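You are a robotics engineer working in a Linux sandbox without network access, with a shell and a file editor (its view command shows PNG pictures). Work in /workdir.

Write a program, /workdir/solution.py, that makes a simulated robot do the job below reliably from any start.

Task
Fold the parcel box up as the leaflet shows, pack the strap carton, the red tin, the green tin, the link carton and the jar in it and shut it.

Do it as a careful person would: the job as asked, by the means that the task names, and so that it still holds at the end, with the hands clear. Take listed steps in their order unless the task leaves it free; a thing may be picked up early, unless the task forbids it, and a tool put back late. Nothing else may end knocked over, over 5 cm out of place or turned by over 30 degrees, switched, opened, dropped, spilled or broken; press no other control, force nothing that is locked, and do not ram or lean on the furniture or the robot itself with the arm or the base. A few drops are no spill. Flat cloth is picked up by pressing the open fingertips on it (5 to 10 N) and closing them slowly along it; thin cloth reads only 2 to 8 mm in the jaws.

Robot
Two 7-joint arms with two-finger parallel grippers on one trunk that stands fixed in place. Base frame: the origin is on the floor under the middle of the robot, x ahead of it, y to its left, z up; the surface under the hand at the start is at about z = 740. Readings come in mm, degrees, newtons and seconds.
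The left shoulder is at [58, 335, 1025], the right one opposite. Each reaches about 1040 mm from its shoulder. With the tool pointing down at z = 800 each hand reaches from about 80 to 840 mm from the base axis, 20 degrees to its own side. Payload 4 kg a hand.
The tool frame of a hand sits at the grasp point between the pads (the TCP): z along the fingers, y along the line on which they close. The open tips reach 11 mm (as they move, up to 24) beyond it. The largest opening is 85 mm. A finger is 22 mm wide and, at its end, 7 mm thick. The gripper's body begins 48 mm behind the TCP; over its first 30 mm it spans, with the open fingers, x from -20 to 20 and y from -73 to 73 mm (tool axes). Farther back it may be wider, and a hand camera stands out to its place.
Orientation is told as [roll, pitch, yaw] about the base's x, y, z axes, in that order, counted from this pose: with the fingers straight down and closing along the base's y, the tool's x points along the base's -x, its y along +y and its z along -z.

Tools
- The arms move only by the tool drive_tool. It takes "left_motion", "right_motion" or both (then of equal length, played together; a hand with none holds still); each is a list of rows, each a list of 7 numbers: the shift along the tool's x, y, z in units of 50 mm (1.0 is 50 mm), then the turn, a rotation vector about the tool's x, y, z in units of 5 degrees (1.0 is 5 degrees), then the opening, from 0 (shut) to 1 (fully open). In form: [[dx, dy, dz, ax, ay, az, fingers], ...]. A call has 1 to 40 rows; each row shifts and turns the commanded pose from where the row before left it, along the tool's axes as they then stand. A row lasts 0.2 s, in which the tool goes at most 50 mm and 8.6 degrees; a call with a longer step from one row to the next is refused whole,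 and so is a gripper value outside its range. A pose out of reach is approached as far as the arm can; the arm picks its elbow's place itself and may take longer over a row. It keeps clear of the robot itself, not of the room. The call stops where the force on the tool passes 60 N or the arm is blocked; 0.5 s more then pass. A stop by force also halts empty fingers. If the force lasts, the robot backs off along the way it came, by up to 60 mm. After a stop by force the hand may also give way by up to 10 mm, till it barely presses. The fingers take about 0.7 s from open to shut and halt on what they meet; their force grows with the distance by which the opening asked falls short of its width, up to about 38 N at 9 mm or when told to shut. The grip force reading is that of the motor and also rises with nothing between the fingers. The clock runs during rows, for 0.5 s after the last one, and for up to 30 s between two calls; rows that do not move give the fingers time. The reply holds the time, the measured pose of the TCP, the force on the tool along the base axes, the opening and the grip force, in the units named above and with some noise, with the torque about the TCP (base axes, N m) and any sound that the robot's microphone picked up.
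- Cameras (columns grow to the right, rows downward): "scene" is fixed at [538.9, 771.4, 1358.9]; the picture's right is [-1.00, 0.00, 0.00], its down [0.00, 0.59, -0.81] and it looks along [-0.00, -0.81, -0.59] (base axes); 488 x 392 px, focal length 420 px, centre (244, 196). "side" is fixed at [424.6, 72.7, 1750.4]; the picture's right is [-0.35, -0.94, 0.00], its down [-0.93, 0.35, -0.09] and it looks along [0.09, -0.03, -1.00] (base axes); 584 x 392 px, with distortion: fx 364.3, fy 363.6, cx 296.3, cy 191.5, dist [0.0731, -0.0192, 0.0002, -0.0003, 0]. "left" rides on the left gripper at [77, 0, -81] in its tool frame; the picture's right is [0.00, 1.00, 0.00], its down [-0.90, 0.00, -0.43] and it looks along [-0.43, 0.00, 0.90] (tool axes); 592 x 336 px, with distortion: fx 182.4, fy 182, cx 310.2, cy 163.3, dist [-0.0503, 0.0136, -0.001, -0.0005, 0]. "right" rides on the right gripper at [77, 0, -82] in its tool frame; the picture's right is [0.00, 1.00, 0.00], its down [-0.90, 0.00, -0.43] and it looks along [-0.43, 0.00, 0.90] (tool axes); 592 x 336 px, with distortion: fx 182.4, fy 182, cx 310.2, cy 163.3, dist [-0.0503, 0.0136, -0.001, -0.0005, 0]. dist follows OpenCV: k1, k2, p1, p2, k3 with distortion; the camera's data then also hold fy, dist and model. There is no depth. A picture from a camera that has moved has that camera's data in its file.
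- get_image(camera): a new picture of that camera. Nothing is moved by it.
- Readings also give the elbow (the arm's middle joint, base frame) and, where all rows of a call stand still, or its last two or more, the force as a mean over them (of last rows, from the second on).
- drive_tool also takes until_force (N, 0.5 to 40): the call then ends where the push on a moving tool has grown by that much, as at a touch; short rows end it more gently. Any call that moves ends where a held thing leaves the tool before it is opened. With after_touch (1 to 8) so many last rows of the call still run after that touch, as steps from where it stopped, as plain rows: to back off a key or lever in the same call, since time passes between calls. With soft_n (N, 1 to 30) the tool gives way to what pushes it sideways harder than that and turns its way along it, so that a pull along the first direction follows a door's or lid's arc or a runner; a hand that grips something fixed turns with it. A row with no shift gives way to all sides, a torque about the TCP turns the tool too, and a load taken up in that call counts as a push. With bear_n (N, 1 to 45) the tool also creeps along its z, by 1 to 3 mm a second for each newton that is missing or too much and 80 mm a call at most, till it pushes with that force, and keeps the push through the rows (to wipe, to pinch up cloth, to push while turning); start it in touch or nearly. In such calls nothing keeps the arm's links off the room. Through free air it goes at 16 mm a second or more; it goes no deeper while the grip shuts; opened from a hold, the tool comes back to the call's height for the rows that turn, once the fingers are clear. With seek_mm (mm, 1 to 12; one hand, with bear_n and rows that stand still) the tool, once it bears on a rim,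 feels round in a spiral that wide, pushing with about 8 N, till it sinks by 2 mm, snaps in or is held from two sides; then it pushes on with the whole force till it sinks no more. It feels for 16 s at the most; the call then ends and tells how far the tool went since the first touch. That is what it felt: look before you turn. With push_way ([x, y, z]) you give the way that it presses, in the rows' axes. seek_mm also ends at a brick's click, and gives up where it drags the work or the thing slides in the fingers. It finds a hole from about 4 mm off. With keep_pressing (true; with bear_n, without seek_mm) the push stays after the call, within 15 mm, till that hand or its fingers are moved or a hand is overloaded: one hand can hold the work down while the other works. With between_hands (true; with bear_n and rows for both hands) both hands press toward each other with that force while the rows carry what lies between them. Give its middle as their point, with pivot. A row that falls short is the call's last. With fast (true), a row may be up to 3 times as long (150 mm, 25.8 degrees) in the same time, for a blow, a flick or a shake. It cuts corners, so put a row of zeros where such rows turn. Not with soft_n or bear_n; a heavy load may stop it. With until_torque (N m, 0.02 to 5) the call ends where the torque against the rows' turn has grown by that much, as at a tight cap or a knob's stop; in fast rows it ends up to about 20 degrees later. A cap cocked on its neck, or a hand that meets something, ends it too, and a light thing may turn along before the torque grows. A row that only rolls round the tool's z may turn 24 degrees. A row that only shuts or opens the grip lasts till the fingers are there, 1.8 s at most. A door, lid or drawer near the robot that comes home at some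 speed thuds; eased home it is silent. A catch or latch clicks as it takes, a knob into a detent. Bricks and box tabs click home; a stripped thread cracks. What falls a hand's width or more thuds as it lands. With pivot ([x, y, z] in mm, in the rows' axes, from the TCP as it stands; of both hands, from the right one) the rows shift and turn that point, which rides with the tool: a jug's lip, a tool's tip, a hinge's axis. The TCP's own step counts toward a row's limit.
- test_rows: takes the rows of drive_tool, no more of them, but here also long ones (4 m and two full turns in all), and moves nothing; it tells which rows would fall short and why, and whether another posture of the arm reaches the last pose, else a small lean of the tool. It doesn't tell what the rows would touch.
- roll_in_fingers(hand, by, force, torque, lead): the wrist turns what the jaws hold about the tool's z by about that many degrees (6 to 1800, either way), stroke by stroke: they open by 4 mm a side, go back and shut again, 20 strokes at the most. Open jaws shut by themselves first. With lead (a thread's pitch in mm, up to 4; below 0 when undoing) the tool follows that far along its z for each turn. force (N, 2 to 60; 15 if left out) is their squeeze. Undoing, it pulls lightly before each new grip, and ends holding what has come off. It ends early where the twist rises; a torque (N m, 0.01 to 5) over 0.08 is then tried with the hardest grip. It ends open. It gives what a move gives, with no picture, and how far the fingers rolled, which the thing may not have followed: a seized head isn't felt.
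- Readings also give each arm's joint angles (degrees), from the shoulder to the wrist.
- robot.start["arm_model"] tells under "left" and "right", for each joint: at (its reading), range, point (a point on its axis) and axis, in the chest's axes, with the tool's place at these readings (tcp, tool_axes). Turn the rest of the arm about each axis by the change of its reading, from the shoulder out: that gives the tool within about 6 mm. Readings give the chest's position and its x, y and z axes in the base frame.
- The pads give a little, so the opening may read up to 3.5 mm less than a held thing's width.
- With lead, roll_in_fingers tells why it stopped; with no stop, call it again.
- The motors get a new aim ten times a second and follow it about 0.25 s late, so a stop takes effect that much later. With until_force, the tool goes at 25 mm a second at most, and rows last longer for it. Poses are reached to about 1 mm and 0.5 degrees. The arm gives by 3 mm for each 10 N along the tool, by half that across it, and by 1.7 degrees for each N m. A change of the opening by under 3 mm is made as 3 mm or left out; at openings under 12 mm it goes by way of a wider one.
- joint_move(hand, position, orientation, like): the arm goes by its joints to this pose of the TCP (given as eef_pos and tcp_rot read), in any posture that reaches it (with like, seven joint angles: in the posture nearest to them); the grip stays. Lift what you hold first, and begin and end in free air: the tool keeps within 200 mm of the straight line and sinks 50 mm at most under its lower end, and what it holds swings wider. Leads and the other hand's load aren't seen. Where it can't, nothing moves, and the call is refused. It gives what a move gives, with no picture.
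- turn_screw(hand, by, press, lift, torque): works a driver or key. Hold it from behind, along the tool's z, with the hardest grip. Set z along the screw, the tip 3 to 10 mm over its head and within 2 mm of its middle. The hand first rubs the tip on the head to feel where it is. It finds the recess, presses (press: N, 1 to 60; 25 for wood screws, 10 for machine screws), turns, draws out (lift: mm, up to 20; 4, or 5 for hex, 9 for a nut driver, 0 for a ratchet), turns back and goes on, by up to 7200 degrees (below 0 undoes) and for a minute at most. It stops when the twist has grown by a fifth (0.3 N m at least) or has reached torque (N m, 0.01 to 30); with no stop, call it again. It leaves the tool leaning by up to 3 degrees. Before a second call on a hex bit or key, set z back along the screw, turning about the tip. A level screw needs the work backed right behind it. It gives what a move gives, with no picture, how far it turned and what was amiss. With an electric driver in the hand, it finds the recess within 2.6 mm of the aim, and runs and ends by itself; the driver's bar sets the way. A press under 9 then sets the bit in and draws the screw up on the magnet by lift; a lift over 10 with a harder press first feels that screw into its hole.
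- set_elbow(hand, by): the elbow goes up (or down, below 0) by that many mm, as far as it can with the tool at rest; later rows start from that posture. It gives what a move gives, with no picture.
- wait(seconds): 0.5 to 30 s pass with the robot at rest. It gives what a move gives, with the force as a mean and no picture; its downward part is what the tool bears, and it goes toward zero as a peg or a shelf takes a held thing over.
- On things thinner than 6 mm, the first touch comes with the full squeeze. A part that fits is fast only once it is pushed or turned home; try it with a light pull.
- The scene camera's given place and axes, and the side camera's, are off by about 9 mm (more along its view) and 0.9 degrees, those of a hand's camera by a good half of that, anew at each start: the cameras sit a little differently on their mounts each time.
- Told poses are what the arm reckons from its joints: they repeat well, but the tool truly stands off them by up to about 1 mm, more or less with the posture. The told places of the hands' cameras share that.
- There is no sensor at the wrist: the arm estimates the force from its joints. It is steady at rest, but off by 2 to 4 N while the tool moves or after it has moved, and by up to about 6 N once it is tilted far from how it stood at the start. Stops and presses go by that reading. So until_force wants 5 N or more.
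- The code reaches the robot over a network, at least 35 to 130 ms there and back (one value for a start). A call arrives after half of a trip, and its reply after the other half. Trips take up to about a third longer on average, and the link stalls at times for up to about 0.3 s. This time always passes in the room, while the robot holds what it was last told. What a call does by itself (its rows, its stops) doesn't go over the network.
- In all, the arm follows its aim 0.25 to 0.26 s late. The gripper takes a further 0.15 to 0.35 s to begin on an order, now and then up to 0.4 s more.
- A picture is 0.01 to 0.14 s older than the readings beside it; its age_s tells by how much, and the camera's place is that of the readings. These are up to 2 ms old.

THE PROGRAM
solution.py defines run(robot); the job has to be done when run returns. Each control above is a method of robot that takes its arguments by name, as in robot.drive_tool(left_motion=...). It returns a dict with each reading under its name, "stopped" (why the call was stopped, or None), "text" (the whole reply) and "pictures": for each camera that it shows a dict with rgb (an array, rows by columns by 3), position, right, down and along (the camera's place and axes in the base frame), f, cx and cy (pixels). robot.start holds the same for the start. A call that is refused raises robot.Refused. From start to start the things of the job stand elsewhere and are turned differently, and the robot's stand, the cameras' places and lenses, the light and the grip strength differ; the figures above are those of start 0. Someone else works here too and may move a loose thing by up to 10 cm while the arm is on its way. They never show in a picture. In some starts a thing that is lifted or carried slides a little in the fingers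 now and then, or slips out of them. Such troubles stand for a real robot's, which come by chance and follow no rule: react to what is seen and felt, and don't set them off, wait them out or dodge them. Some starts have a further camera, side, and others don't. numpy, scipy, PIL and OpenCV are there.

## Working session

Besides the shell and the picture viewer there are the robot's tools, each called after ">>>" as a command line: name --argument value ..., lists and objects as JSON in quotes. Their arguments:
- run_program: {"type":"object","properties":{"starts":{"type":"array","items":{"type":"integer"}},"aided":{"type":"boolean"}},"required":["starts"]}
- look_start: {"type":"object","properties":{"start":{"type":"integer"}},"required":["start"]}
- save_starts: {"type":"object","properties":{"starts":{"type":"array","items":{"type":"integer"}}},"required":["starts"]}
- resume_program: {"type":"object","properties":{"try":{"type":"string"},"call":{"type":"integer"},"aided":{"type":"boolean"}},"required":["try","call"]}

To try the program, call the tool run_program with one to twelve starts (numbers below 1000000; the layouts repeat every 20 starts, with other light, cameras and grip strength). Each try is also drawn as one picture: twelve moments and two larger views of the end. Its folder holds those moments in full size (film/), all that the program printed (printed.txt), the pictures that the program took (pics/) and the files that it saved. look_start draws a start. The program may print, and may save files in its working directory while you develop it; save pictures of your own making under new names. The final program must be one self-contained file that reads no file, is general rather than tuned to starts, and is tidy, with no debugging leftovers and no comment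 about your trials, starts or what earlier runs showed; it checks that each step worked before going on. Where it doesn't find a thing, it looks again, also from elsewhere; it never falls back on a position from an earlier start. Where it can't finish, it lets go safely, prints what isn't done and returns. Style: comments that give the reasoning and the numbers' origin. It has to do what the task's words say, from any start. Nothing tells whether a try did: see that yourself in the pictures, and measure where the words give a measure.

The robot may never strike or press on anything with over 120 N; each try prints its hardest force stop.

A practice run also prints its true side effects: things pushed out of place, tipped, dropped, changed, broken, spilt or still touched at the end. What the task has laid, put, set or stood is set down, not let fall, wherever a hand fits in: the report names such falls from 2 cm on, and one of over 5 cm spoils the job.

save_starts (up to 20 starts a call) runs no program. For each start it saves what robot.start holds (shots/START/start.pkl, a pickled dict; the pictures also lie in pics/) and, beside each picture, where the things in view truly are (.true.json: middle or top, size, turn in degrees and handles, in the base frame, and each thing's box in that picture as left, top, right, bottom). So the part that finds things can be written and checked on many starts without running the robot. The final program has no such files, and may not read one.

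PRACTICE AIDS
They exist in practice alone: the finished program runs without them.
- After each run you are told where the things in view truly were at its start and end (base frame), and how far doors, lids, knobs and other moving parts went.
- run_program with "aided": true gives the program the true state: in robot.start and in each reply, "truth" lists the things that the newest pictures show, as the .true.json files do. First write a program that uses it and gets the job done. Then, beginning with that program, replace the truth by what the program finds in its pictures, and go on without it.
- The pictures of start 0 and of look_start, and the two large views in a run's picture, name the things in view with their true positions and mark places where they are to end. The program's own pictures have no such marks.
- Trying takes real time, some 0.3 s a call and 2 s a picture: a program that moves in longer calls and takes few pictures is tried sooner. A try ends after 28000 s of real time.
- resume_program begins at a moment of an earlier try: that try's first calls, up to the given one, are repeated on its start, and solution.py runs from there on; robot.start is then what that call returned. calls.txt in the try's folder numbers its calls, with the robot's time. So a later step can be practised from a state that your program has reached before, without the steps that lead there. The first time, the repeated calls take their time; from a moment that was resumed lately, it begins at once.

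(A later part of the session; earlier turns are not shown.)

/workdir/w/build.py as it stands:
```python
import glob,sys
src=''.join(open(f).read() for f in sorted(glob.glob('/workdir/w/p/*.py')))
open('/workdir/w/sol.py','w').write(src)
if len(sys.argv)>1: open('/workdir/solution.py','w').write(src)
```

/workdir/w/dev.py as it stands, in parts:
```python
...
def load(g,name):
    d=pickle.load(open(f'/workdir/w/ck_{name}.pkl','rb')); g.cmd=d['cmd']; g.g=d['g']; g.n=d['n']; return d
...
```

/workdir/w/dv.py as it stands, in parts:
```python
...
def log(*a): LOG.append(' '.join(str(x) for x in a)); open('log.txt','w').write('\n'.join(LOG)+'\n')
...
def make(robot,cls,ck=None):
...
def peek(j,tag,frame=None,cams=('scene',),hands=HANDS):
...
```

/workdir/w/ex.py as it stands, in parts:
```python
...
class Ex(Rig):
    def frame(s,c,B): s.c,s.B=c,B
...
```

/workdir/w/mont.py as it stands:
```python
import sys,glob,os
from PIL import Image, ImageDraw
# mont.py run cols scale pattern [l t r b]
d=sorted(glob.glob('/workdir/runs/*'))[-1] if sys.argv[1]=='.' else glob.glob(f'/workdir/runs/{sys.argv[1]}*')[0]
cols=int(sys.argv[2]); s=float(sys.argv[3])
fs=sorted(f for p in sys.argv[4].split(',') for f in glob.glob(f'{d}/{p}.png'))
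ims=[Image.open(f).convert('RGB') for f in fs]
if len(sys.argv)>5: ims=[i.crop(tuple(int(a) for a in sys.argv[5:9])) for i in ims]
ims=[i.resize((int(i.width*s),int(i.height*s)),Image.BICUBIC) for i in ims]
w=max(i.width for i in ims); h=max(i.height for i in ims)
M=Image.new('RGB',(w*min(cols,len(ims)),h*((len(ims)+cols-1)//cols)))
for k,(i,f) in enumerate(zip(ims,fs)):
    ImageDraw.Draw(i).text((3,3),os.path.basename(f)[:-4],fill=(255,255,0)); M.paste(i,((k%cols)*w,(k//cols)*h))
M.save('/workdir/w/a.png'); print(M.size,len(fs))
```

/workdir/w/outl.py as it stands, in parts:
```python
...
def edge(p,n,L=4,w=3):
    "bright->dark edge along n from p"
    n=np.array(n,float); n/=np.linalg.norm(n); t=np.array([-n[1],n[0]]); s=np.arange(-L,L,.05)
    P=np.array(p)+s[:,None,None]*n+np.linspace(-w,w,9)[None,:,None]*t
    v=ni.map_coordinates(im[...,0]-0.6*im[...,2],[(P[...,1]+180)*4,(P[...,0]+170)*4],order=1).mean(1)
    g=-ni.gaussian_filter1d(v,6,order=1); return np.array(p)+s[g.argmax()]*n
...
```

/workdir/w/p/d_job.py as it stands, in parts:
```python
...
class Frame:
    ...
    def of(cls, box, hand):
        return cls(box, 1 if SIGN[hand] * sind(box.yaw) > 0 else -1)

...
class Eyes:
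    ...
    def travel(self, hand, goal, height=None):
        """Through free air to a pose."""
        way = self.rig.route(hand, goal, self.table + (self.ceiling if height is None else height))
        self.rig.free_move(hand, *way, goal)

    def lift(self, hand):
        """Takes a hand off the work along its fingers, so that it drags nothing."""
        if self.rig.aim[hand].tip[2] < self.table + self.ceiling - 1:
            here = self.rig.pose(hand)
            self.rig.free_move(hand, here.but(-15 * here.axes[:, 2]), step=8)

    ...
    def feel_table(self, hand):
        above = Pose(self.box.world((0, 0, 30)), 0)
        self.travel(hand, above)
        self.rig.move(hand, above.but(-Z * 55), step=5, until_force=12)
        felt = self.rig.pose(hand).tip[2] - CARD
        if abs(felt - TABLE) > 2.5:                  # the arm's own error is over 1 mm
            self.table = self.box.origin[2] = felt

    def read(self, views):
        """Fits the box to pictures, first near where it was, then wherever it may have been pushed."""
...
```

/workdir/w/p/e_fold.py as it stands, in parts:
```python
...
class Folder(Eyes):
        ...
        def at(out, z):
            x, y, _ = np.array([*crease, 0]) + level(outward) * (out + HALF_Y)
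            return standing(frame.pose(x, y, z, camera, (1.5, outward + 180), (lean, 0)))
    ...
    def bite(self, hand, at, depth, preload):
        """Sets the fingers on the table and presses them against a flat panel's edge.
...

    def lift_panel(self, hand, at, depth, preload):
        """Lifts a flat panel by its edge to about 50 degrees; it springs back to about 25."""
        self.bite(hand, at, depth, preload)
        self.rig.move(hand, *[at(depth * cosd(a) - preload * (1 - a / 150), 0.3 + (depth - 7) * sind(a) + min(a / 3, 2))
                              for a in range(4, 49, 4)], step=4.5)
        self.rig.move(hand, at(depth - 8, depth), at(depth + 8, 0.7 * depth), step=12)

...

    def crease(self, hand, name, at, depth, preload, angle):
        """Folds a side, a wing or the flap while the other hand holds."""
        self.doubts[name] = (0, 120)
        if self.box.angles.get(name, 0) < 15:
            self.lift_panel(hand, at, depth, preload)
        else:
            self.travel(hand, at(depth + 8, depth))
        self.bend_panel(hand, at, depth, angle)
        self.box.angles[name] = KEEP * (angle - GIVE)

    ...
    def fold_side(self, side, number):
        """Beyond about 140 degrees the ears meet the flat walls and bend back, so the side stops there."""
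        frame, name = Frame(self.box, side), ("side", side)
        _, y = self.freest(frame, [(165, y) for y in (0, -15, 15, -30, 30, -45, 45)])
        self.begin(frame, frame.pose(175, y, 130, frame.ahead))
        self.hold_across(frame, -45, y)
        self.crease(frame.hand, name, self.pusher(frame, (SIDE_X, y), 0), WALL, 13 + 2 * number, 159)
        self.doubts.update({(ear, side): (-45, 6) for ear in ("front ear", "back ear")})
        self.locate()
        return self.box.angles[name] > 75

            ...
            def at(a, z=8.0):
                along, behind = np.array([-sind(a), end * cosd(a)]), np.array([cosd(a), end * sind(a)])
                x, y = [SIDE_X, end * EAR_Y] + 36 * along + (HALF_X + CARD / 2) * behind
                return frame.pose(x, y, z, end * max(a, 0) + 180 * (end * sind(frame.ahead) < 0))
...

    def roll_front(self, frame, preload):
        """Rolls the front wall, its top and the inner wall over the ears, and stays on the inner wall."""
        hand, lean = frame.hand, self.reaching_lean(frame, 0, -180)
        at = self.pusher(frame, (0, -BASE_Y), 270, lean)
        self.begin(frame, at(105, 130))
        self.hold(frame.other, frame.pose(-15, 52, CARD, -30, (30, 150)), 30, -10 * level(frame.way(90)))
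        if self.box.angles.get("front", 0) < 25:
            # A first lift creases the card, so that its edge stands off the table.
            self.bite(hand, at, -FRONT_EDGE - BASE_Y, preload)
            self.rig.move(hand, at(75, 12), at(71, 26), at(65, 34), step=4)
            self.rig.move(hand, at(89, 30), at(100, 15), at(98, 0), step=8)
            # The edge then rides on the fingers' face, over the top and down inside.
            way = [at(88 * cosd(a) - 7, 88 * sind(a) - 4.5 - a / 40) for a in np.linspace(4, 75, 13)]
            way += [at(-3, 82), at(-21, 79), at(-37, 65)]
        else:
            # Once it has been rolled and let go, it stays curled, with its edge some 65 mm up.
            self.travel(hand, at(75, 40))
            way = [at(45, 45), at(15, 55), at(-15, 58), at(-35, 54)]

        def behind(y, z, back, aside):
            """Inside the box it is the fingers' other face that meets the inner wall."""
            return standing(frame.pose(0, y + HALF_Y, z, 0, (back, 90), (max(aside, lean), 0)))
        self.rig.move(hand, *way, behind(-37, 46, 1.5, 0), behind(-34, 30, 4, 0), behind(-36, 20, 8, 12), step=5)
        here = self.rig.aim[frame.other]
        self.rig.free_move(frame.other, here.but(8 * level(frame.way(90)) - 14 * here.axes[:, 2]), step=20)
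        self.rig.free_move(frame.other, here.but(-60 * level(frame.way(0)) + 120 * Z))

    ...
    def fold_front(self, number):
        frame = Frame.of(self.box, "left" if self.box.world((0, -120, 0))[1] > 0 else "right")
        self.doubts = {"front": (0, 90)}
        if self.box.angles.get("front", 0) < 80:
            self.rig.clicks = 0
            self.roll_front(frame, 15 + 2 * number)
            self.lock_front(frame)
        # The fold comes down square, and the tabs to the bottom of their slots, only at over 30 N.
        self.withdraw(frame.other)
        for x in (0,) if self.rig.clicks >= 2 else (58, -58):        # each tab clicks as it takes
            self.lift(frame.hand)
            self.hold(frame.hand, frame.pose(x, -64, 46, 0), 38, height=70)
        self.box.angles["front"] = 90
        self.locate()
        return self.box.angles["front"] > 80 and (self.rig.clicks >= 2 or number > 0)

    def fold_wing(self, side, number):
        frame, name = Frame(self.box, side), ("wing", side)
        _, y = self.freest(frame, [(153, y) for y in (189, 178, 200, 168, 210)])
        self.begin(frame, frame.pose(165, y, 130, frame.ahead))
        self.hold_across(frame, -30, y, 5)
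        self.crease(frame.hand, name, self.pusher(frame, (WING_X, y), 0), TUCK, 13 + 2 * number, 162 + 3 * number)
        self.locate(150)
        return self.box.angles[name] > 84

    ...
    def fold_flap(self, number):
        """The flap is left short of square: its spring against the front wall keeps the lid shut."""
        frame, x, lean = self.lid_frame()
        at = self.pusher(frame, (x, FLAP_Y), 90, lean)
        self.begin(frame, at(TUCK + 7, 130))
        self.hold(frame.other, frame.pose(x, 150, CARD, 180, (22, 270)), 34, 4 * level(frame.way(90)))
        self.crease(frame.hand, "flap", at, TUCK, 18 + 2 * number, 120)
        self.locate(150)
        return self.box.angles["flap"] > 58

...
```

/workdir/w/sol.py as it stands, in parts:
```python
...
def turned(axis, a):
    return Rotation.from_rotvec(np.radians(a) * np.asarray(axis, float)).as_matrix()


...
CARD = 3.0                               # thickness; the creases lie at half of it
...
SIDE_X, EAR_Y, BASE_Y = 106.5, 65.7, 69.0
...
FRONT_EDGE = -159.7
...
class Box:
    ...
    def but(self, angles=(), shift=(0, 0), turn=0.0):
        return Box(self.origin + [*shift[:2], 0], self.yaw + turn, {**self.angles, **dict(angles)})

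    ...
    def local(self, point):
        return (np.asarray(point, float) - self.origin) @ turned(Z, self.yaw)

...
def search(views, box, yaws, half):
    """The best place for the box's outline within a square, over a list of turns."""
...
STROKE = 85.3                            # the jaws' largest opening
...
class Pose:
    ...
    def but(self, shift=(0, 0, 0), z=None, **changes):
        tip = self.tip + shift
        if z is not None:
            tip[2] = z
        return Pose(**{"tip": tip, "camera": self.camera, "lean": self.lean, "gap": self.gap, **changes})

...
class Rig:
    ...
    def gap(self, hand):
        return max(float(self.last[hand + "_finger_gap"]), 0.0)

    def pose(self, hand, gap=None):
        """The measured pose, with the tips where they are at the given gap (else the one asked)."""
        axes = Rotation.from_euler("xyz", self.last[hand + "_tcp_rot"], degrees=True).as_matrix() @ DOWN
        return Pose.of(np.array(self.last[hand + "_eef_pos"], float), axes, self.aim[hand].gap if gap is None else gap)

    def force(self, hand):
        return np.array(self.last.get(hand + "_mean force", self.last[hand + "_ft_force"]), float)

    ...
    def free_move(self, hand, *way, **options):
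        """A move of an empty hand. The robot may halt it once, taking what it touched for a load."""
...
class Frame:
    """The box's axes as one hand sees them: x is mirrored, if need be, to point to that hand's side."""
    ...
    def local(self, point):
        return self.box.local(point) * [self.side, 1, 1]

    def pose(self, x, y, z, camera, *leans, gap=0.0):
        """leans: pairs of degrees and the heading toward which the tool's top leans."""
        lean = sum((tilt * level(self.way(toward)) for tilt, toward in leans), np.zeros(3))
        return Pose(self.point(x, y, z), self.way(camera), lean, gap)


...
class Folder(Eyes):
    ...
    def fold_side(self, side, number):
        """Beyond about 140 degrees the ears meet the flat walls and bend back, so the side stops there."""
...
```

>>> run_program --starts '[0,7]' --aided true

```text
start 0: the program ran to its end; ended at 628 s after 270 calls; force stops 0; side effects: post inner is still touched; post right front ear is still touched; picture: runs/050_start0/film.png
truly, at the start (base frame, mm): parcel box middle [448.0, 89.0, 741.0], turned -124.0 degrees; strap carton middle [559.0, 292.0, 749.0], turned -64.0 degrees; parcel box inside top [449.0, 88.0, 743.0], turned -124.0 degrees; red tin middle [723.0, 312.0, 752.0], turned -42.0 degrees; green tin middle [434.0, -157.0, 752.0], turned 77.0 degrees; link carton middle [637.0, -208.0, 749.0], turned -95.0 degrees; jar middle [735.0, -154.0, 754.0], turned 5.0 degrees; parcel box left side middle [521.0, 194.0, 741.0], turned to 0.0 degrees (shut 90.0, open 0.0); parcel box left front ear middle [444.0, 247.0, 741.0], turned to -0.0 degrees (shut 90.0, open 0.0); parcel box left back ear middle [595.0, 143.0, 741.0], turned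 to 0.0 degrees (shut 90.0, open 0.0); parcel box right lid wing middle [529.0, -110.0, 741.0], turned to 0.0 degrees (shut 90.0, open 0.0); parcel box front wall middle [373.0, 140.0, 741.0], turned to -0.0 degrees (shut 90.0, open 0.0); parcel box wall top middle [353.0, 154.0, 741.0], turned to -0.0 degrees (shut 90.0, open 0.0); parcel box inner wall middle [333.0, 168.0, 741.0], turned to -0.0 degrees (shut 90.0, open 0.0); parcel box right back ear middle [450.0, -68.0, 741.0], turned to 0.0 degrees (shut 90.0, open 0.0); parcel box back wall middle [523.0, 37.0, 741.0], turned to -0.0 degrees (shut 90.0, open 0.0)
truly, at the end (base frame, mm): parcel box middle [319.0, -409.0, 880.0], turned 5.0 degrees; strap carton middle [559.0, 292.0, 749.0], turned -64.0 degrees; parcel box inside top [318.0, -408.0, 881.0], turned 5.0 degrees; red tin middle [723.0, 312.0, 752.0], turned -42.0 degrees; green tin middle [434.0, -157.0, 752.0], turned 77.0 degrees; link carton middle [637.0, -208.0, 749.0], turned -95.0 degrees; jar middle [735.0, -154.0, 754.0], turned 5.0 degrees; parcel box right front ear middle [361.0, -469.0, 982.0], turned to 94.1 degrees (shut 90.0, open 0.0); parcel box right side middle [383.0, -404.0, 985.0], turned to 46.2 degrees (shut 90.0, open 0.0); parcel box inner wall middle [301.0, -497.0, 901.0], turned to 93.7 degrees (shut 90.0, open 0.0); parcel box front wall middle [317.0, -497.0, 888.0], turned to 29.8 degrees (shut 90.0, open 0.0); parcel box wall top middle [307.0, -517.0, 897.0], turned to 48.4 degrees (shut 90.0, open 0.0); parcel box right back ear middle [354.0, -336.0, 980.0], turned to 82.2 degrees (shut 90.0, open 0.0); parcel box left front ear middle [244.0, -479.0, 831.0], turned to 94.3 degrees (shut 90.0, open 0.0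); parcel box back wall middle [313.0, -319.0, 879.0], turned to -0.4 degrees (shut 90.0, open 0.0); parcel box left side middle [231.0, -416.0, 804.0], turned to 68.4 degrees (shut 90.0, open 0.0)
truly, parts that move: parcel box left side turns from 90 (shut) to 0 (open) degrees: 0 at the start, 0 to 146.5 on the way, 68.4 at the end; parcel box left front ear turns from 90 (shut) to 0 (open) degrees: -0 at the start, -27.9 to 141.5 on the way, 94.3 at the end; parcel box left back ear turns from 90 (shut) to 0 (open) degrees: 0 at the start, -27.9 to 141.2 on the way, 82.2 at the end; parcel box right lid wing turns from 90 (shut) to 0 (open) degrees: 0 at the start, 0 to 0 on the way, 0 at the end; parcel box front wall turns from 90 (shut) to 0 (open) degrees: -0 at the start, -0 to 91.2 on the way, 29.8 at the end; parcel box wall top turns from 90 (shut) to 0 (open) degrees: -0 at the start, -0 to 69.1 on the way, 48.4 at the end; parcel box inner wall turns from 90 (shut) to 0 (open) degrees: -0 at the start, -0 to 121.5 on the way, 93.7 at the end; parcel box right back ear turns from 90 (shut) to 0 (open) degrees: 0 at the start, -31.8 to 140.8 on the way, 82.2 at the end
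folding the front: the holding hand found nothing to press on
folding the front: the holding hand found nothing to press on
FAILED the box was not found

start 7: the program ran to its end; ended at 226 s after 98 calls; force stops 0; side effects: none; picture: runs/050_start7/film.png
truly, at the start (base frame, mm): parcel box middle [565.0, -55.0, 741.0], turned 83.0 degrees; strap carton middle [576.0, 240.0, 749.0], turned 97.0 degrees; parcel box inside top [564.0, -55.0, 743.0], turned 83.0 degrees; red tin middle [447.0, 220.0, 752.0], turned -68.0 degrees; green tin middle [468.0, -247.0, 752.0], turned 31.0 degrees; link carton middle [745.0, -194.0, 749.0], turned 52.0 degrees; jar middle [549.0, -268.0, 754.0], turned -35.0 degrees; parcel box right back ear middle [492.0, 83.0, 741.0], turned to 0.0 degrees (shut 90.0, open 0.0); parcel box right side middle [582.0, 72.0, 741.0], turned to 0.0 degrees (shut 90.0, open 0.0); parcel box right lid wing middle [403.0, 85.0, 741.0], turned to 0.0 degrees (shut 90.0, open 0.0); parcel box left back ear middle [460.0, -171.0, 741.0], turned to 0.0 degrees (shut 90.0, open 0.0); parcel box left side middle [549.0, -182.0, 741.0], turned to 0.0 degrees (shut 90.0, open 0.0); parcel box right front ear middle [674.0, 60.0, 741.0], turned to -0.0 degrees (shut 90.0, open 0.0); parcel box back wall middle [475.0, -44.0, 741.0], turned to -0.0 degrees (shut 90.0, open 0.0); parcel box left lid wing middle [373.0, -150.0, 741.0], turned to 0.0 degrees (shut 90.0, open 0.0); parcel box left front ear middle [641.0, -194.0, 741.0], turned to -0.0 degrees (shut 90.0, open 0.0)
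truly, at the end (base frame, mm): parcel box middle [569.0, -55.0, 741.0], turned 83.0 degrees; strap carton middle [576.0, 240.0, 749.0], turned 97.0 degrees; parcel box inside top [567.0, -55.0, 743.0], turned 83.0 degrees; red tin middle [447.0, 220.0, 752.0], turned -68.0 degrees; green tin middle [468.0, -247.0, 752.0], turned 31.0 degrees; link carton middle [745.0, -194.0, 749.0], turned 52.0 degrees; jar middle [549.0, -268.0, 754.0], turned -35.0 degrees; parcel box left side middle [553.0, -182.0, 742.0], turned to 0.1 degrees (shut 90.0, open 0.0); parcel box left back ear middle [464.0, -170.0, 742.0], turned to 0.2 degrees (shut 90.0, open 0.0); parcel box back wall middle [479.0, -43.0, 742.0], turned to 0.0 degrees (shut 90.0, open 0.0); buckle strap middle [433.0, 463.0, 759.0], turned -90.0 degrees; parcel box left front ear middle [645.0, -193.0, 742.0], turned to 0.0 degrees (shut 90.0, open 0.0); parcel box front wall middle [659.0, -66.0, 742.0], turned to 0.0 degrees (shut 90.0, open 0.0); parcel box left lid wing middle [377.0, -150.0, 742.0], turned to -0.0 degrees (shut 90.0, open 0.0); parcel box lid middle [394.0, -33.0, 742.0], turned to -0.0 degrees (shut 90.0, open 0.0); tail strap middle [477.0, 461.0, 759.0], turned -90.0 degrees
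truly, parts that move: parcel box right back ear turns from 90 (shut) to 0 (open) degrees: 0 at the start, 0 to 0.2 on the way, 0.2 at the end; parcel box right side turns from 90 (shut) to 0 (open) degrees: 0 at the start, 0 to 0.2 on the way, 0.2 at the end; parcel box right lid wing turns from 90 (shut) to 0 (open) degrees: 0 at the start, 0 to 0 on the way, -0 at the end; parcel box left back ear turns from 90 (shut) to 0 (open) degrees: 0 at the start, 0 to 0.2 on the way, 0.2 at the end; parcel box left side turns from 90 (shut) to 0 (open) degrees: 0 at the start, 0 to 0.1 on the way, 0.1 at the end; parcel box right front ear turns from 90 (shut) to 0 (open) degrees: -0 at the start, -0 to -0 on the way, -0 at the end; parcel box back wall turns from 90 (shut) to 0 (open) degrees: -0 at the start, -0 to 0.1 on the way, 0 at the end; parcel box left lid wing turns from 90 (shut) to 0 (open) degrees: 0 at the start, 0 to 0 on the way, -0 at the end
FAILED folding a side did not work
```

```bash
cd /workdir/w; for d in ../runs/050*; do echo $d; cat $d/log.txt | grep -v "held thing left" | cut -c1-200; done
```

```text
../runs/050_start0
   TXT 3 stopped in row 9 (left hand): the force on the tool changed by as much as was asked; the commanded pose now lies on the row's line, as far along as the tool got
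STEP 1 call 28 t=63 folding a side [-1]
  pic9 n52 share 1.00 box [446.7  88.1] 235.6 err [-0.   0.3] 0.4 S-=87(86) FE-=-12(-12) BE-=-13(-12)
STEP 2 call 52 t=117 folding a side [1]
  pic11 n76 share 1.00 box [448.5  89.4] 235.7 err [0.1 0.6] 0.3 S+=87(86) FE+=0 BE+=-13(-14)
STEP 3 call 76 t=174 folding two ears [1]
  pic13 n103 share 1.00 box [450.3  90.3] 235.6 err [-0.2  0.7] 0.4 S+=88(87) FE+=87(77) BE+=83(83)
STEP 4 call 103 t=260 folding two ears [-1]
  pic15 n128 share 1.00 box [451.3  91. ] 235.7 err [-0.4  0.6] 0.3 S-=88(86) FE-=87(83) BE-=85(83) FE+=87(77)
STEP 5 call 128 t=336 sliding the box []
  pic19 n141 share 1.00 box [451.1  91.2] 235.7 err [-0.3  0.9] 0.3
  pic21 n154 share 1.00 box [501.7  11.7] 269.9 err [-0.3  0.3] 0.1 FE+=87(77)
STEP 6 call 154 t=381 folding the front []
  pic23 n193 share 0.69 box [486.8  14.8] 268.7 err [ 0.3 25.2] 0.3 front=88(51)
  pic25 n199 share 0.69 box [489.6  14.9] 268.7 err [ 0.3 22.4] 0.3 front=84(51)
  pic27 n205 share 0.99 box [510.8  14.4] 268.7 err [0.4 1.2] 0.3 front=49(51)
 RETRY 1
 HITCH the holding hand found nothing to press on ['File "/workdir/w/sol.py", line 962, in fold_front']
  pic29 n234 share 0.98 box [513.6  27.8] 276.7 err [-0.1  0.5] 0.3 FE-=87(83) front=42(28)
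 RETRY 2
 HITCH the holding hand found nothing to press on ['File "/workdir/w/sol.py", line 957, in fold_front', 'File "/workdir/w/sol.py", line 947, in lock_front']
  pic31 n258 share 0.00 box [513.6  27.8] 276.7 err [ 411.1 -244.3] 88.3 S-=87(68) FE-=87(94) S+=85(46) FE+=87(94) front=42(30)
  pic33 n264 share 0.00 box [513.6  27.8] 276.7 err [ 411.1 -244.3] 88.3 S-=87(68) FE-=87(94) S+=85(46) FE+=87(94) front=42(30)
  pic35 n270 share 0.00 box [513.6  27.8] 276.7 err [ 411.1 -244.3] 88.3 S-=87(68) FE-=87(94) S+=85(46) FE+=87(94) front=42(30)
FAILED the box was not found
../runs/050_start7
   TXT 3 stopped in row 10 (right hand): the force on the tool changed by as much as was asked; the commanded pose now lies on the row's line, as far along as the tool got
STEP 1 call 28 t=63 folding a side [-1]
  pic9 n52 share 1.00 box [566.7 -55.8] 82.7 err [ 0.8 -0.2] 0.3 S-=0(0) FE-=0(-0) BE-=0(0)
 RETRY 1
  pic11 n75 share 1.00 box [567.9 -55.5] 82.8 err [ 0.5 -0.1] 0.2 S-=0(0) FE-=0(0) BE-=0(0)
 RETRY 2
  pic13 n98 share 1.00 box [569.  -55.4] 82.8 err [0.4 0. ] 0.2 S-=0(0) FE-=0(0) BE-=0(0)
FAILED folding a side did not work
```

```bash
cd /workdir/w; cat >> dv.py <<'EOF'
def trace(j,frame,want=lambda p:p[2]<70,split=3,cams=('scene',),limit=None):
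    mv=j.rig.move; n0=j.spy.n
    def move(h,*w,**k):
        if not want(frame.local(w[-1].tip)): return mv(h,*w,**k)
        parts=[[p] for p in w] if len(w)<=split else [w]
        for p in parts:
            mv(h,*p,**k); peek(j,frame.local(p[-1].tip),frame,cams)
        if limit and j.spy.n>n0+limit: raise SystemExit
    j.rig.move=move
def upto(j,f):
    def stop(*a): raise SystemExit
    j.locate=stop
    try: f()
    except SystemExit: pass
    except Hitch as e: log('HITCH',e)
EOF
cat > ../solution.py <<'EOF'
import sys; sys.path.insert(0,'/workdir/w')
from dv import *
def run(robot):
    j=make(robot,Folder,'/workdir/runs/050_start7/ck1.pkl')
    trace(j,Frame(j.box,-1),limit=25)
    upto(j,lambda:j.fold_side(-1,0))
EOF
```

```text
(no output)
```

>>> resume_program --try "runs/050_start7" --call 28 --aided true

```text
start 7: the program ran to its end; ended at 94 s after 26 calls; force stops 0; side effects: post is still touched; picture: runs/051_start7/film.png
truly, at the start (base frame, mm): parcel box middle [565.0, -55.0, 741.0], turned 83.0 degrees; strap carton middle [576.0, 240.0, 749.0], turned 97.0 degrees; parcel box inside top [564.0, -55.0, 743.0], turned 83.0 degrees; red tin middle [447.0, 220.0, 752.0], turned -68.0 degrees; green tin middle [468.0, -247.0, 752.0], turned 31.0 degrees; link carton middle [745.0, -194.0, 749.0], turned 52.0 degrees; jar middle [549.0, -268.0, 754.0], turned -35.0 degrees; parcel box right back ear middle [492.0, 83.0, 741.0], turned to 0.0 degrees (shut 90.0, open 0.0); parcel box right side middle [582.0, 72.0, 741.0], turned to 0.0 degrees (shut 90.0, open 0.0); parcel box right lid wing middle [403.0, 85.0, 741.0], turned to 0.0 degrees (shut 90.0, open 0.0); parcel box left back ear middle [460.0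, -171.0, 741.0], turned to 0.0 degrees (shut 90.0, open 0.0); parcel box left side middle [549.0, -182.0, 741.0], turned to 0.0 degrees (shut 90.0, open 0.0); parcel box right front ear middle [674.0, 60.0, 741.0], turned to -0.0 degrees (shut 90.0, open 0.0); parcel box back wall middle [475.0, -44.0, 741.0], turned to -0.0 degrees (shut 90.0, open 0.0); parcel box left lid wing middle [373.0, -150.0, 741.0], turned to 0.0 degrees (shut 90.0, open 0.0); parcel box left front ear middle [641.0, -194.0, 741.0], turned to -0.0 degrees (shut 90.0, open 0.0)
truly, at the end (base frame, mm): parcel box middle [566.0, -55.0, 741.0], turned 83.0 degrees; strap carton middle [576.0, 240.0, 749.0], turned 97.0 degrees; parcel box inside top [564.0, -55.0, 743.0], turned 83.0 degrees; red tin middle [447.0, 220.0, 752.0], turned -68.0 degrees; green tin middle [468.0, -247.0, 752.0], turned 31.0 degrees; link carton middle [745.0, -194.0, 749.0], turned 52.0 degrees; jar middle [549.0, -268.0, 754.0], turned -35.0 degrees; parcel box left side middle [550.0, -181.0, 749.0], turned to 20.4 degrees (shut 90.0, open 0.0); parcel box right side middle [582.0, 72.0, 741.0], turned to 0.1 degrees (shut 90.0, open 0.0); parcel box left back ear middle [461.0, -170.0, 749.0], turned to 0.1 degrees (shut 90.0, open 0.0); parcel box left front ear middle [642.0, -193.0, 749.0], turned to -0.0 degrees (shut 90.0, open 0.0); parcel box front wall middle [656.0, -67.0, 742.0], turned to 0.0 degrees (shut 90.0, open 0.0); parcel box back wall middle [476.0, -44.0, 741.0], turned to 0.1 degrees (shut 90.0, open 0.0); parcel box right front ear middle [674.0, 60.0, 742.0], turned to 0.0 degrees (shut 90.0, open 0.0); parcel box right back ear middle [493.0, 83.0, 742.0], turned to 0.1 degrees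 (shut 90.0, open 0.0); parcel box wall top middle [681.0, -70.0, 742.0], turned to -0.0 degrees (shut 90.0, open 0.0)
truly, parts that move: parcel box right back ear turns from 90 (shut) to 0 (open) degrees: 0 at the start, 0 to 0.1 on the way, 0.1 at the end; parcel box right side turns from 90 (shut) to 0 (open) degrees: 0 at the start, 0 to 0.1 on the way, 0.1 at the end; parcel box right lid wing turns from 90 (shut) to 0 (open) degrees: 0 at the start, 0 to 0 on the way, 0 at the end; parcel box left back ear turns from 90 (shut) to 0 (open) degrees: 0 at the start, 0 to 0.1 on the way, 0.1 at the end; parcel box left side turns from 90 (shut) to 0 (open) degrees: 0 at the start, 0 to 50 on the way, 20.4 at the end; parcel box right front ear turns from 90 (shut) to 0 (open) degrees: -0 at the start, -0 to -0 on the way, 0 at the end; parcel box back wall turns from 90 (shut) to 0 (open) degrees: -0 at the start, -0 to 0.1 on the way, 0.1 at the end; parcel box left lid wing turns from 90 (shut) to 0 (open) degrees: 0 at the start, 0 to 0 on the way, 0 at the end
```

```bash
cd /workdir/w; cat ../runs/051*/log.txt | grep -v "held thing left" | sed 's/ BE[-+]=[0-9]*//g'; python3 - <<'EOF'
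import pickle,sol
d=pickle.load(open('../runs/050_start7/ck1.pkl','rb')); print(d['job']['table'],d['job']['mounts'])
EOF
```

```text
  [-45.    0.   12.6] n32 l[-43.7   0.4  12.9] F[ 0.7 -2.  -1.6] r[174.    0.5 131.1] F[0.7 1.  1.1] | [ 0.6 -0.7  1. ] 0.4 t0
  [-45.    0.   -3.7] n34 l[-43.7  -0.6   8.1] F[-1.9  2.2 17.7] r[174.1   0.8 131.3] F[0.8 1.1 1.1] | [ 0.6 -0.7  1. ] 0.4 t0
  [-45.    0.  -14.2] n36 l[-43.4  -1.7   7.4] F[-4.9  6.9 33.2] r[174.2   1.  131.4] F[0.8 1.1 1.1] | [ 0.6 -0.7  1. ] 0.4 t0
  [175.  -0. 130.] n38 l[-43.3  -1.7   7.5] F[-4.9  7.  33.3] r[174.6   0.2 132.1] F[0.7 1.  1.1] | [ 0.6 -0.7  1. ] 0.4 t0
  [163.5  -0.  110. ] n40 l[-43.3  -1.7   7.5] F[-5.1  7.  33.4] r[163.2  -0.3 112. ] F[-0.2 -0.5  2.2] | [ 0.6 -0.7  1. ] 0.4 t0
  [163.5  -0.    6.2] n42 l[-43.3  -1.7   7.5] F[-4.9  7.  33.3] r[163.3  -0.3   6.9] F[-0.4 -0.5  2.2] | [ 0.6 -0.7  1. ] 0.4 t0
  [161.5   0.   -2.3] n44 l[-43.2  -1.8   7.5] F[-4.7  6.9 33.2] r[161.5   0.6  -0.9] F[-0.4 -1.4  0.8] | [ 0.6 -0.7  1. ] 0.4 t0
  [143.5   0.   -2.3] n46 l[-43.2  -1.8   7.5] F[-5.   6.9 33.3] r[154.2   0.5  -0.7] F[13.   2.2  4.7] | [ 0.6 -0.7  1. ] 0.4 t0
  [133.4   0.   29.2] n48 l[-43.3  -2.1   7.5] F[-5.1  6.8 33.3] r[139.3   0.1  31.7] F[8.1 0.7 5.3] | [ 0.6 -0.7  1. ] 0.4 t0 S-=50
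  [148.5   0.   43.2] n50 l[-43.3  -2.1   7.5] F[-4.9  6.6 33.1] r[148.6   0.4  44.1] F[-1.1  1.6  1.6] | [ 0.6 -0.7  1. ] 0.4 t0 S-=20
  [164.5  -0.   30.3] n52 l[-43.3  -2.1   7.5] F[-5.   6.7 33.3] r[164.4   0.1  31.9] F[-1.3  0.2  0.2] | [ 0.6 -0.7  1. ] 0.4 t0 S-=20
  [164.5  -0.    5.2] n54 l[-43.2  -2.1   7.5] F[-4.9  6.7 33.2] r[164.7   0.5   6.8] F[-0.3 -0.1  3.3] | [ 0.6 -0.7  1. ] 0.4 t0 S-=20
740.0 {'left': array([-4.39791706,  4.66236982,  5.53009364,  0.24988168, -0.34989236,
       -0.32565466]), 'right': array([ 2.48044692,  7.41187735, -6.7139794 ,  0.1602    ,  0.37305335,
        0.03924161])}
```

```bash
cd /workdir/w; cat ../runs/050_start7/log.txt | cut -c1-160; sed -n 29,46p ../runs/050_start7/calls.txt | tr '\n' ';'; python3 mont.py 050_start7 4 0.5 'film/0[4-9]*,film/1*'
```

```text
   TXT 3 stopped in row 10 (right hand): the force on the tool changed by as much as was asked; the commanded pose now lies on the row's line, as far along as t
STEP 1 call 28 t=63 folding a side [-1]
   TXT 44 stopped in row 5 (left hand): the held thing left the tool; the commanded pose is now the measured one
  pic9 n52 share 1.00 box [566.7 -55.8] 82.7 err [ 0.8 -0.2] 0.3 S-=0(0) FE-=0(-0) BE-=0(0)
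 RETRY 1
   TXT 67 stopped in row 5 (left hand): the held thing left the tool; the commanded pose is now the measured one
  pic11 n75 share 1.00 box [567.9 -55.5] 82.8 err [ 0.5 -0.1] 0.2 S-=0(0) FE-=0(0) BE-=0(0)
 RETRY 2
   TXT 90 stopped in row 5 (left hand): the held thing left the tool; the commanded pose is now the measured one
  pic13 n98 share 1.00 box [569.  -55.4] 82.8 err [0.4 0. ] 0.2 S-=0(0) FE-=0(0) BE-=0(0)
FAILED folding a side did not work
29 67.9 s drive_tool;30 70.8 s drive_tool;31 75.0 s drive_tool;32 77.4 s drive_tool;33 79.7 s drive_tool;34 81.3 s drive_tool;35 82.7 s drive_tool;36 84.5 s drive_tool;37 88.4 s drive_tool;38 89.9 s drive_tool;39 91.1 s drive_tool;40 96.9 s drive_tool;41 104.0 s wait;42 106.2 s drive_tool;43 107.4 s drive_tool;44 109.0 s drive_tool;45 109.7 s drive_tool;46 114.1 s drive_tool;(1280, 400) 8
```

View /workdir/w/a.png

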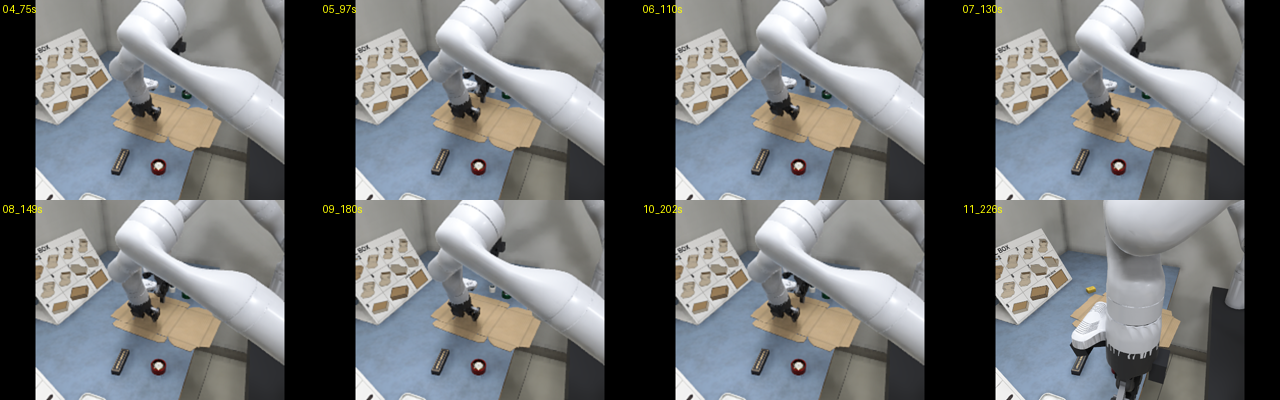

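```bash
cd /workdir/w; cat > ../solution.py <<'EOF'
import sys; sys.path.insert(0,'/workdir/w')
from dv import *
def run(robot):
    j=make(robot,Folder,'/workdir/runs/050_start7/ck1.pkl')
    fr=Frame(j.box,-1); mv=j.rig.move
    def move(h,*w,**k):
        mv(h,*w,**k); log(h,j.spy.n,fr.local(w[-1].tip),fr.local(j.rig.pose(h).tip),j.rig.force(h)@turned(Z,j.box.yaw))
        if j.spy.n>=38: peek(j,'',fr); raise SystemExit
    j.rig.move=move
    upto(j,lambda:j.fold_side(-1,0))
EOF
```

```text
(no output)
```

>>> resume_program --try "runs/050_start7" --call 28 --aided true

```text
start 7: the program ran to its end; ended at 90 s after 11 calls; force stops 0; side effects: post is still touched; picture: runs/052_start7/film.png
truly, at the start (base frame, mm): parcel box middle [565.0, -55.0, 741.0], turned 83.0 degrees; strap carton middle [576.0, 240.0, 749.0], turned 97.0 degrees; parcel box inside top [564.0, -55.0, 743.0], turned 83.0 degrees; red tin middle [447.0, 220.0, 752.0], turned -68.0 degrees; green tin middle [468.0, -247.0, 752.0], turned 31.0 degrees; link carton middle [745.0, -194.0, 749.0], turned 52.0 degrees; jar middle [549.0, -268.0, 754.0], turned -35.0 degrees; parcel box right back ear middle [492.0, 83.0, 741.0], turned to 0.0 degrees (shut 90.0, open 0.0); parcel box right side middle [582.0, 72.0, 741.0], turned to 0.0 degrees (shut 90.0, open 0.0); parcel box right lid wing middle [403.0, 85.0, 741.0], turned to 0.0 degrees (shut 90.0, open 0.0); parcel box left back ear middle [460.0, -171.0, 741.0], turned to 0.0 degrees (shut 90.0, open 0.0); parcel box left side middle [549.0, -182.0, 741.0], turned to 0.0 degrees (shut 90.0, open 0.0); parcel box right front ear middle [674.0, 60.0, 741.0], turned to -0.0 degrees (shut 90.0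, open 0.0); parcel box back wall middle [475.0, -44.0, 741.0], turned to -0.0 degrees (shut 90.0, open 0.0); parcel box left lid wing middle [373.0, -150.0, 741.0], turned to 0.0 degrees (shut 90.0, open 0.0); parcel box left front ear middle [641.0, -194.0, 741.0], turned to -0.0 degrees (shut 90.0, open 0.0)
truly, at the end (base frame, mm): parcel box middle [566.0, -55.0, 741.0], turned 83.0 degrees; strap carton middle [576.0, 240.0, 749.0], turned 97.0 degrees; parcel box inside top [564.0, -55.0, 743.0], turned 83.0 degrees; red tin middle [447.0, 220.0, 752.0], turned -68.0 degrees; green tin middle [468.0, -247.0, 752.0], turned 31.0 degrees; link carton middle [745.0, -194.0, 749.0], turned 52.0 degrees; jar middle [549.0, -268.0, 754.0], turned -35.0 degrees; parcel box left side middle [550.0, -183.0, 742.0], turned to 0.0 degrees (shut 90.0, open 0.0); parcel box right side middle [582.0, 72.0, 741.0], turned to 0.1 degrees (shut 90.0, open 0.0); parcel box front wall middle [656.0, -67.0, 742.0], turned to 0.0 degrees (shut 90.0, open 0.0); parcel box back wall middle [476.0, -44.0, 741.0], turned to 0.1 degrees (shut 90.0, open 0.0); parcel box left back ear middle [460.0, -171.0, 742.0], turned to 0.1 degrees (shut 90.0, open 0.0); parcel box left front ear middle [642.0, -194.0, 742.0], turned to -0.0 degrees (shut 90.0, open 0.0); parcel box right back ear middle [493.0, 83.0, 742.0], turned to 0.1 degrees (shut 90.0, open 0.0); parcel box right front ear middle [674.0, 60.0, 742.0], turned to 0.0 degrees (shut 90.0, open 0.0); parcel box wall top middle [681.0, -70.0, 742.0], turned to -0.0 degrees (shut 90.0, open 0.0)
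truly, parts that move: parcel box right back ear turns from 90 (shut) to 0 (open) degrees: 0 at the start, 0 to 0.1 on the way, 0.1 at the end; parcel box right side turns from 90 (shut) to 0 (open) degrees: 0 at the start, 0 to 0.1 on the way, 0.1 at the end; parcel box right lid wing turns from 90 (shut) to 0 (open) degrees: 0 at the start, 0 to 0 on the way, 0 at the end; parcel box left back ear turns from 90 (shut) to 0 (open) degrees: 0 at the start, 0 to 0.1 on the way, 0.1 at the end; parcel box left side turns from 90 (shut) to 0 (open) degrees: 0 at the start, 0 to 0 on the way, 0 at the end; parcel box right front ear turns from 90 (shut) to 0 (open) degrees: -0 at the start, -0 to -0 on the way, 0 at the end; parcel box back wall turns from 90 (shut) to 0 (open) degrees: -0 at the start, -0 to 0.1 on the way, 0.1 at the end; parcel box left lid wing turns from 90 (shut) to 0 (open) degrees: 0 at the start, 0 to 0 on the way, 0 at the end
```

```bash
cd /workdir/w; cat ../runs/052*/log.txt
```

```text
left 29 [-492.   291.2  230. ] [-491.5  291.6  229.5] [-0.3 -1.4 -1.7]
right 30 [175.  -0. 130.] [174.1   0.7 131.1] [-0.9 -0.2  0.9]
left 31 [-45.    0.   12.6] [-43.6   0.4  13.1] [-0.7 -2.  -1.6]
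left 32 [-45.    0.   -3.7] [-43.8  -0.8   8.2] [ 2.1  2.4 18.2]
left 33 [-45.    0.  -13.5] [-43.4  -1.7   7.4] [ 5.2  5.9 32.5]
right 34 [163.5  -0.    6.2] [162.5   0.7   7.4] [1.  0.3 0.3]
right 35 [161.5   0.   -2.3] [161.3   1.2  -0.6] [ 0.8 -0.4  1.9]
right 36 [143.5   0.   -2.3] [154.3   1.1  -0.5] [-11.8   1.5   4.2]
right 37 [133.4   0.   29.2] [133.4   0.2  31. ] [ 0.1 -0.2  0.4]
right 38 [164.5  -0.   30.3] [164.6   0.1  31.3] [-0.2 -0.7  0.7]
   n39 l[-43.3  -2.    7.4] F[-5.1  5.8 32.4] r[164.6   0.1  31.3] F[ 0.2 -0.7  0.7] | [ 0.6 -0.7  1. ] 0.4 t0
```

```bash
cd /workdir/w; python3 - <<'EOF'
import re
e=open('p/e_fold.py').read()
def swap(name,new):
    global e
    a=e.index('    def '+name+'(')
    m=re.search(r'\n    (def |@)',e[a+10:]); b=a+10+m.start()+1 if m else len(e)
    e=e[:a]+new+e[b:]
swap('bite','''    def bite(self, hand, at, depth, force):
        """Sets the fingers on the table and presses them against a flat panel's edge.

        No finger gets under 3 mm card, but friction lifts an edge that is pressed with about 20 N.
        Gives how far the fingers had to be asked into the card for that force.
        """
        self.travel(hand, at(depth + 7, 6))
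        self.rig.move(hand, at(depth + 5, -4), step=3, still=1)
        self.rig.move(hand, at(depth - 12, -4), step=4, still=2)
        felt = self.rig.force(hand) @ (at(1, 0).tip - at(0, 0).tip)
        preload = 12 * float(np.clip(force / max(felt, 1), 1, 1.9))
        self.rig.move(hand, at(depth - preload, -3), step=4, still=1)
        return preload

''')
e=e.replace('''    def lift_panel(self, hand, at, depth, preload):
        """Lifts a flat panel by its edge to about 50 degrees; it springs back to about 25."""
        self.bite(hand, at, depth, preload)
''','''    def lift_panel(self, hand, at, depth, force):
        """Lifts a flat panel by its edge to about 50 degrees; it springs back to about 25."""
        preload = self.bite(hand, at, depth, force)
''').replace("preload * (1 - a / 150)","preload * (1 - a / 120)")
e=e.replace("def crease(self, hand, name, at, depth, preload, angle)","def crease(self, hand, name, at, depth, force, angle)").replace("self.lift_panel(hand, at, depth, preload)","self.lift_panel(hand, at, depth, force)")
e=e.replace("WALL, 13 + 2 * number, 159)","WALL, 21 + 3 * number, 160)").replace("TUCK, 13 + 2 * number,","TUCK, 21 + 3 * number,").replace("TUCK, 18 + 2 * number,","TUCK, 23 + 3 * number,")
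e=e.replace("def roll_front(self, frame, preload)","def roll_front(self, frame, force)").replace("self.roll_front(frame, 15 + 2 * number)","self.roll_front(frame, 21 + 3 * number)")
e=e.replace('''            self.bite(hand, at, -FRONT_EDGE - BASE_Y, preload)
            self.rig.move(hand, at(75, 12), at(71, 26), at(65, 34), step=4)''','''            depth = -FRONT_EDGE - BASE_Y
            preload = self.bite(hand, at, depth, force)
            self.rig.move(hand, at(depth - preload - 1, 12), at(depth - preload - 5, 26), at(65, 34), step=4)''')
open('p/e_fold.py','w').write(e)
d=open('p/d_job.py').read()
d=d.replace('''        felt = self.rig.pose(hand).tip[2] - CARD
''','''        felt = self.rig.pose(hand).tip[2] - CARD
        self.rig.move(hand, above, step=10, still=3)
        self.rig.aim[hand] = self.rig.pose(hand)     # the stop left the commanded pose a little off
''')
d=d.replace('''        """Takes a hand off the work along its fingers, so that it drags nothing."""
        if self.rig.aim[hand].tip[2] < self.table + self.ceiling - 1:
            here = self.rig.pose(hand)
''','''        """Lets go of any card and takes the hand off the work along its fingers, so that it drags nothing."""
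        if self.rig.aim[hand].tip[2] < self.table + self.ceiling - 1:
            here = self.rig.pose(hand)
            if self.rig.gap(hand) > here.gap + 1.5:
                here = here.but(gap=min(self.rig.gap(hand) + 22, STROKE))
                self.rig.free_move(hand, here, still=4)
''')
open('p/d_job.py','w').write(d)
EOF
python3 build.py
cat > ../solution.py <<'EOF'
import sys; sys.path.insert(0,'/workdir/w')
from dv import *
def run(robot):
    j=make(robot,Folder,'/workdir/runs/050_start0/ck6.pkl')
    trace(j,Frame.of(j.box,'left'),split=0,cams=('scene','side'))
    upto(j,lambda:j.fold_front(0))
EOF
```

```text
(no output)
```

>>> resume_program --try "runs/050_start0" --call 154 --aided true

```text
start 0: the program ran to its end; ended at 467 s after 87 calls; force stops 0; side effects: post inner is still touched; picture: runs/053_start0/film.png
truly, at the start (base frame, mm): parcel box middle [448.0, 89.0, 741.0], turned -124.0 degrees; strap carton middle [559.0, 292.0, 749.0], turned -64.0 degrees; parcel box inside top [449.0, 88.0, 743.0], turned -124.0 degrees; red tin middle [723.0, 312.0, 752.0], turned -42.0 degrees; green tin middle [434.0, -157.0, 752.0], turned 77.0 degrees; link carton middle [637.0, -208.0, 749.0], turned -95.0 degrees; jar middle [735.0, -154.0, 754.0], turned 5.0 degrees; parcel box left side middle [521.0, 194.0, 741.0], turned to 0.0 degrees (shut 90.0, open 0.0); parcel box left front ear middle [444.0, 247.0, 741.0], turned to -0.0 degrees (shut 90.0, open 0.0); parcel box left back ear middle [595.0, 143.0, 741.0], turned to 0.0 degrees (shut 90.0, open 0.0); parcel box right lid wing middle [529.0, -110.0, 741.0], turned to 0.0 degrees (shut 90.0, open 0.0); parcel box front wall middle [373.0, 140.0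, 741.0], turned to -0.0 degrees (shut 90.0, open 0.0); parcel box wall top middle [353.0, 154.0, 741.0], turned to -0.0 degrees (shut 90.0, open 0.0); parcel box inner wall middle [333.0, 168.0, 741.0], turned to -0.0 degrees (shut 90.0, open 0.0); parcel box right back ear middle [450.0, -68.0, 741.0], turned to 0.0 degrees (shut 90.0, open 0.0); parcel box back wall middle [523.0, 37.0, 741.0], turned to -0.0 degrees (shut 90.0, open 0.0)
truly, at the end (base frame, mm): parcel box middle [510.0, 13.0, 741.0], turned -91.0 degrees; strap carton middle [559.0, 292.0, 749.0], turned -64.0 degrees; parcel box inside top [512.0, 13.0, 743.0], turned -91.0 degrees; red tin middle [723.0, 312.0, 752.0], turned -42.0 degrees; green tin middle [434.0, -157.0, 752.0], turned 77.0 degrees; link carton middle [637.0, -208.0, 749.0], turned -95.0 degrees; jar middle [735.0, -154.0, 754.0], turned 5.0 degrees; parcel box right front ear middle [442.0, -65.0, 763.0], turned to 88.5 degrees (shut 90.0, open 0.0); parcel box inner wall middle [437.0, 15.0, 784.0], turned to 80.0 degrees (shut 90.0, open 0.0); parcel box wall top middle [416.0, 15.0, 779.0], turned to 44.4 degrees (shut 90.0, open 0.0); parcel box front wall middle [428.0, 15.0, 759.0], turned to 52.9 degrees (shut 90.0, open 0.0); parcel box right side middle [508.0, -93.0, 763.0], turned to 90.4 degrees (shut 90.0, open 0.0); parcel box right back ear middle [577.0, -70.0, 763.0], turned to 82.5 degrees (shut 90.0, open 0.0); parcel box left front ear middle [446.0, 94.0, 763.0], turned to 88.5 degrees (shut 90.0, open 0.0); parcel box back wall middle [601.0, 11.0, 742.0], turned to -0.0 degrees (shut 90.0, open 0.0); parcel box left side middle [513.0, 120.0, 763.0], turned to 90.4 degrees (shut 90.0, open 0.0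)
truly, parts that move: parcel box left side turns from 90 (shut) to 0 (open) degrees: 0 at the start, 0 to 146.5 on the way, 90.4 at the end; parcel box left front ear turns from 90 (shut) to 0 (open) degrees: -0 at the start, -27.9 to 141.5 on the way, 88.5 at the end; parcel box left back ear turns from 90 (shut) to 0 (open) degrees: 0 at the start, -27.9 to 141.2 on the way, 82.5 at the end; parcel box right lid wing turns from 90 (shut) to 0 (open) degrees: 0 at the start, 0 to 0 on the way, 0 at the end; parcel box front wall turns from 90 (shut) to 0 (open) degrees: -0 at the start, -0 to 91.2 on the way, 52.9 at the end; parcel box wall top turns from 90 (shut) to 0 (open) degrees: -0 at the start, -0 to 71.4 on the way, 44.4 at the end; parcel box inner wall turns from 90 (shut) to 0 (open) degrees: -0 at the start, -0 to 121.2 on the way, 80 at the end; parcel box right back ear turns from 90 (shut) to 0 (open) degrees: 0 at the start, -31.8 to 140.8 on the way, 82.5 at the end
```

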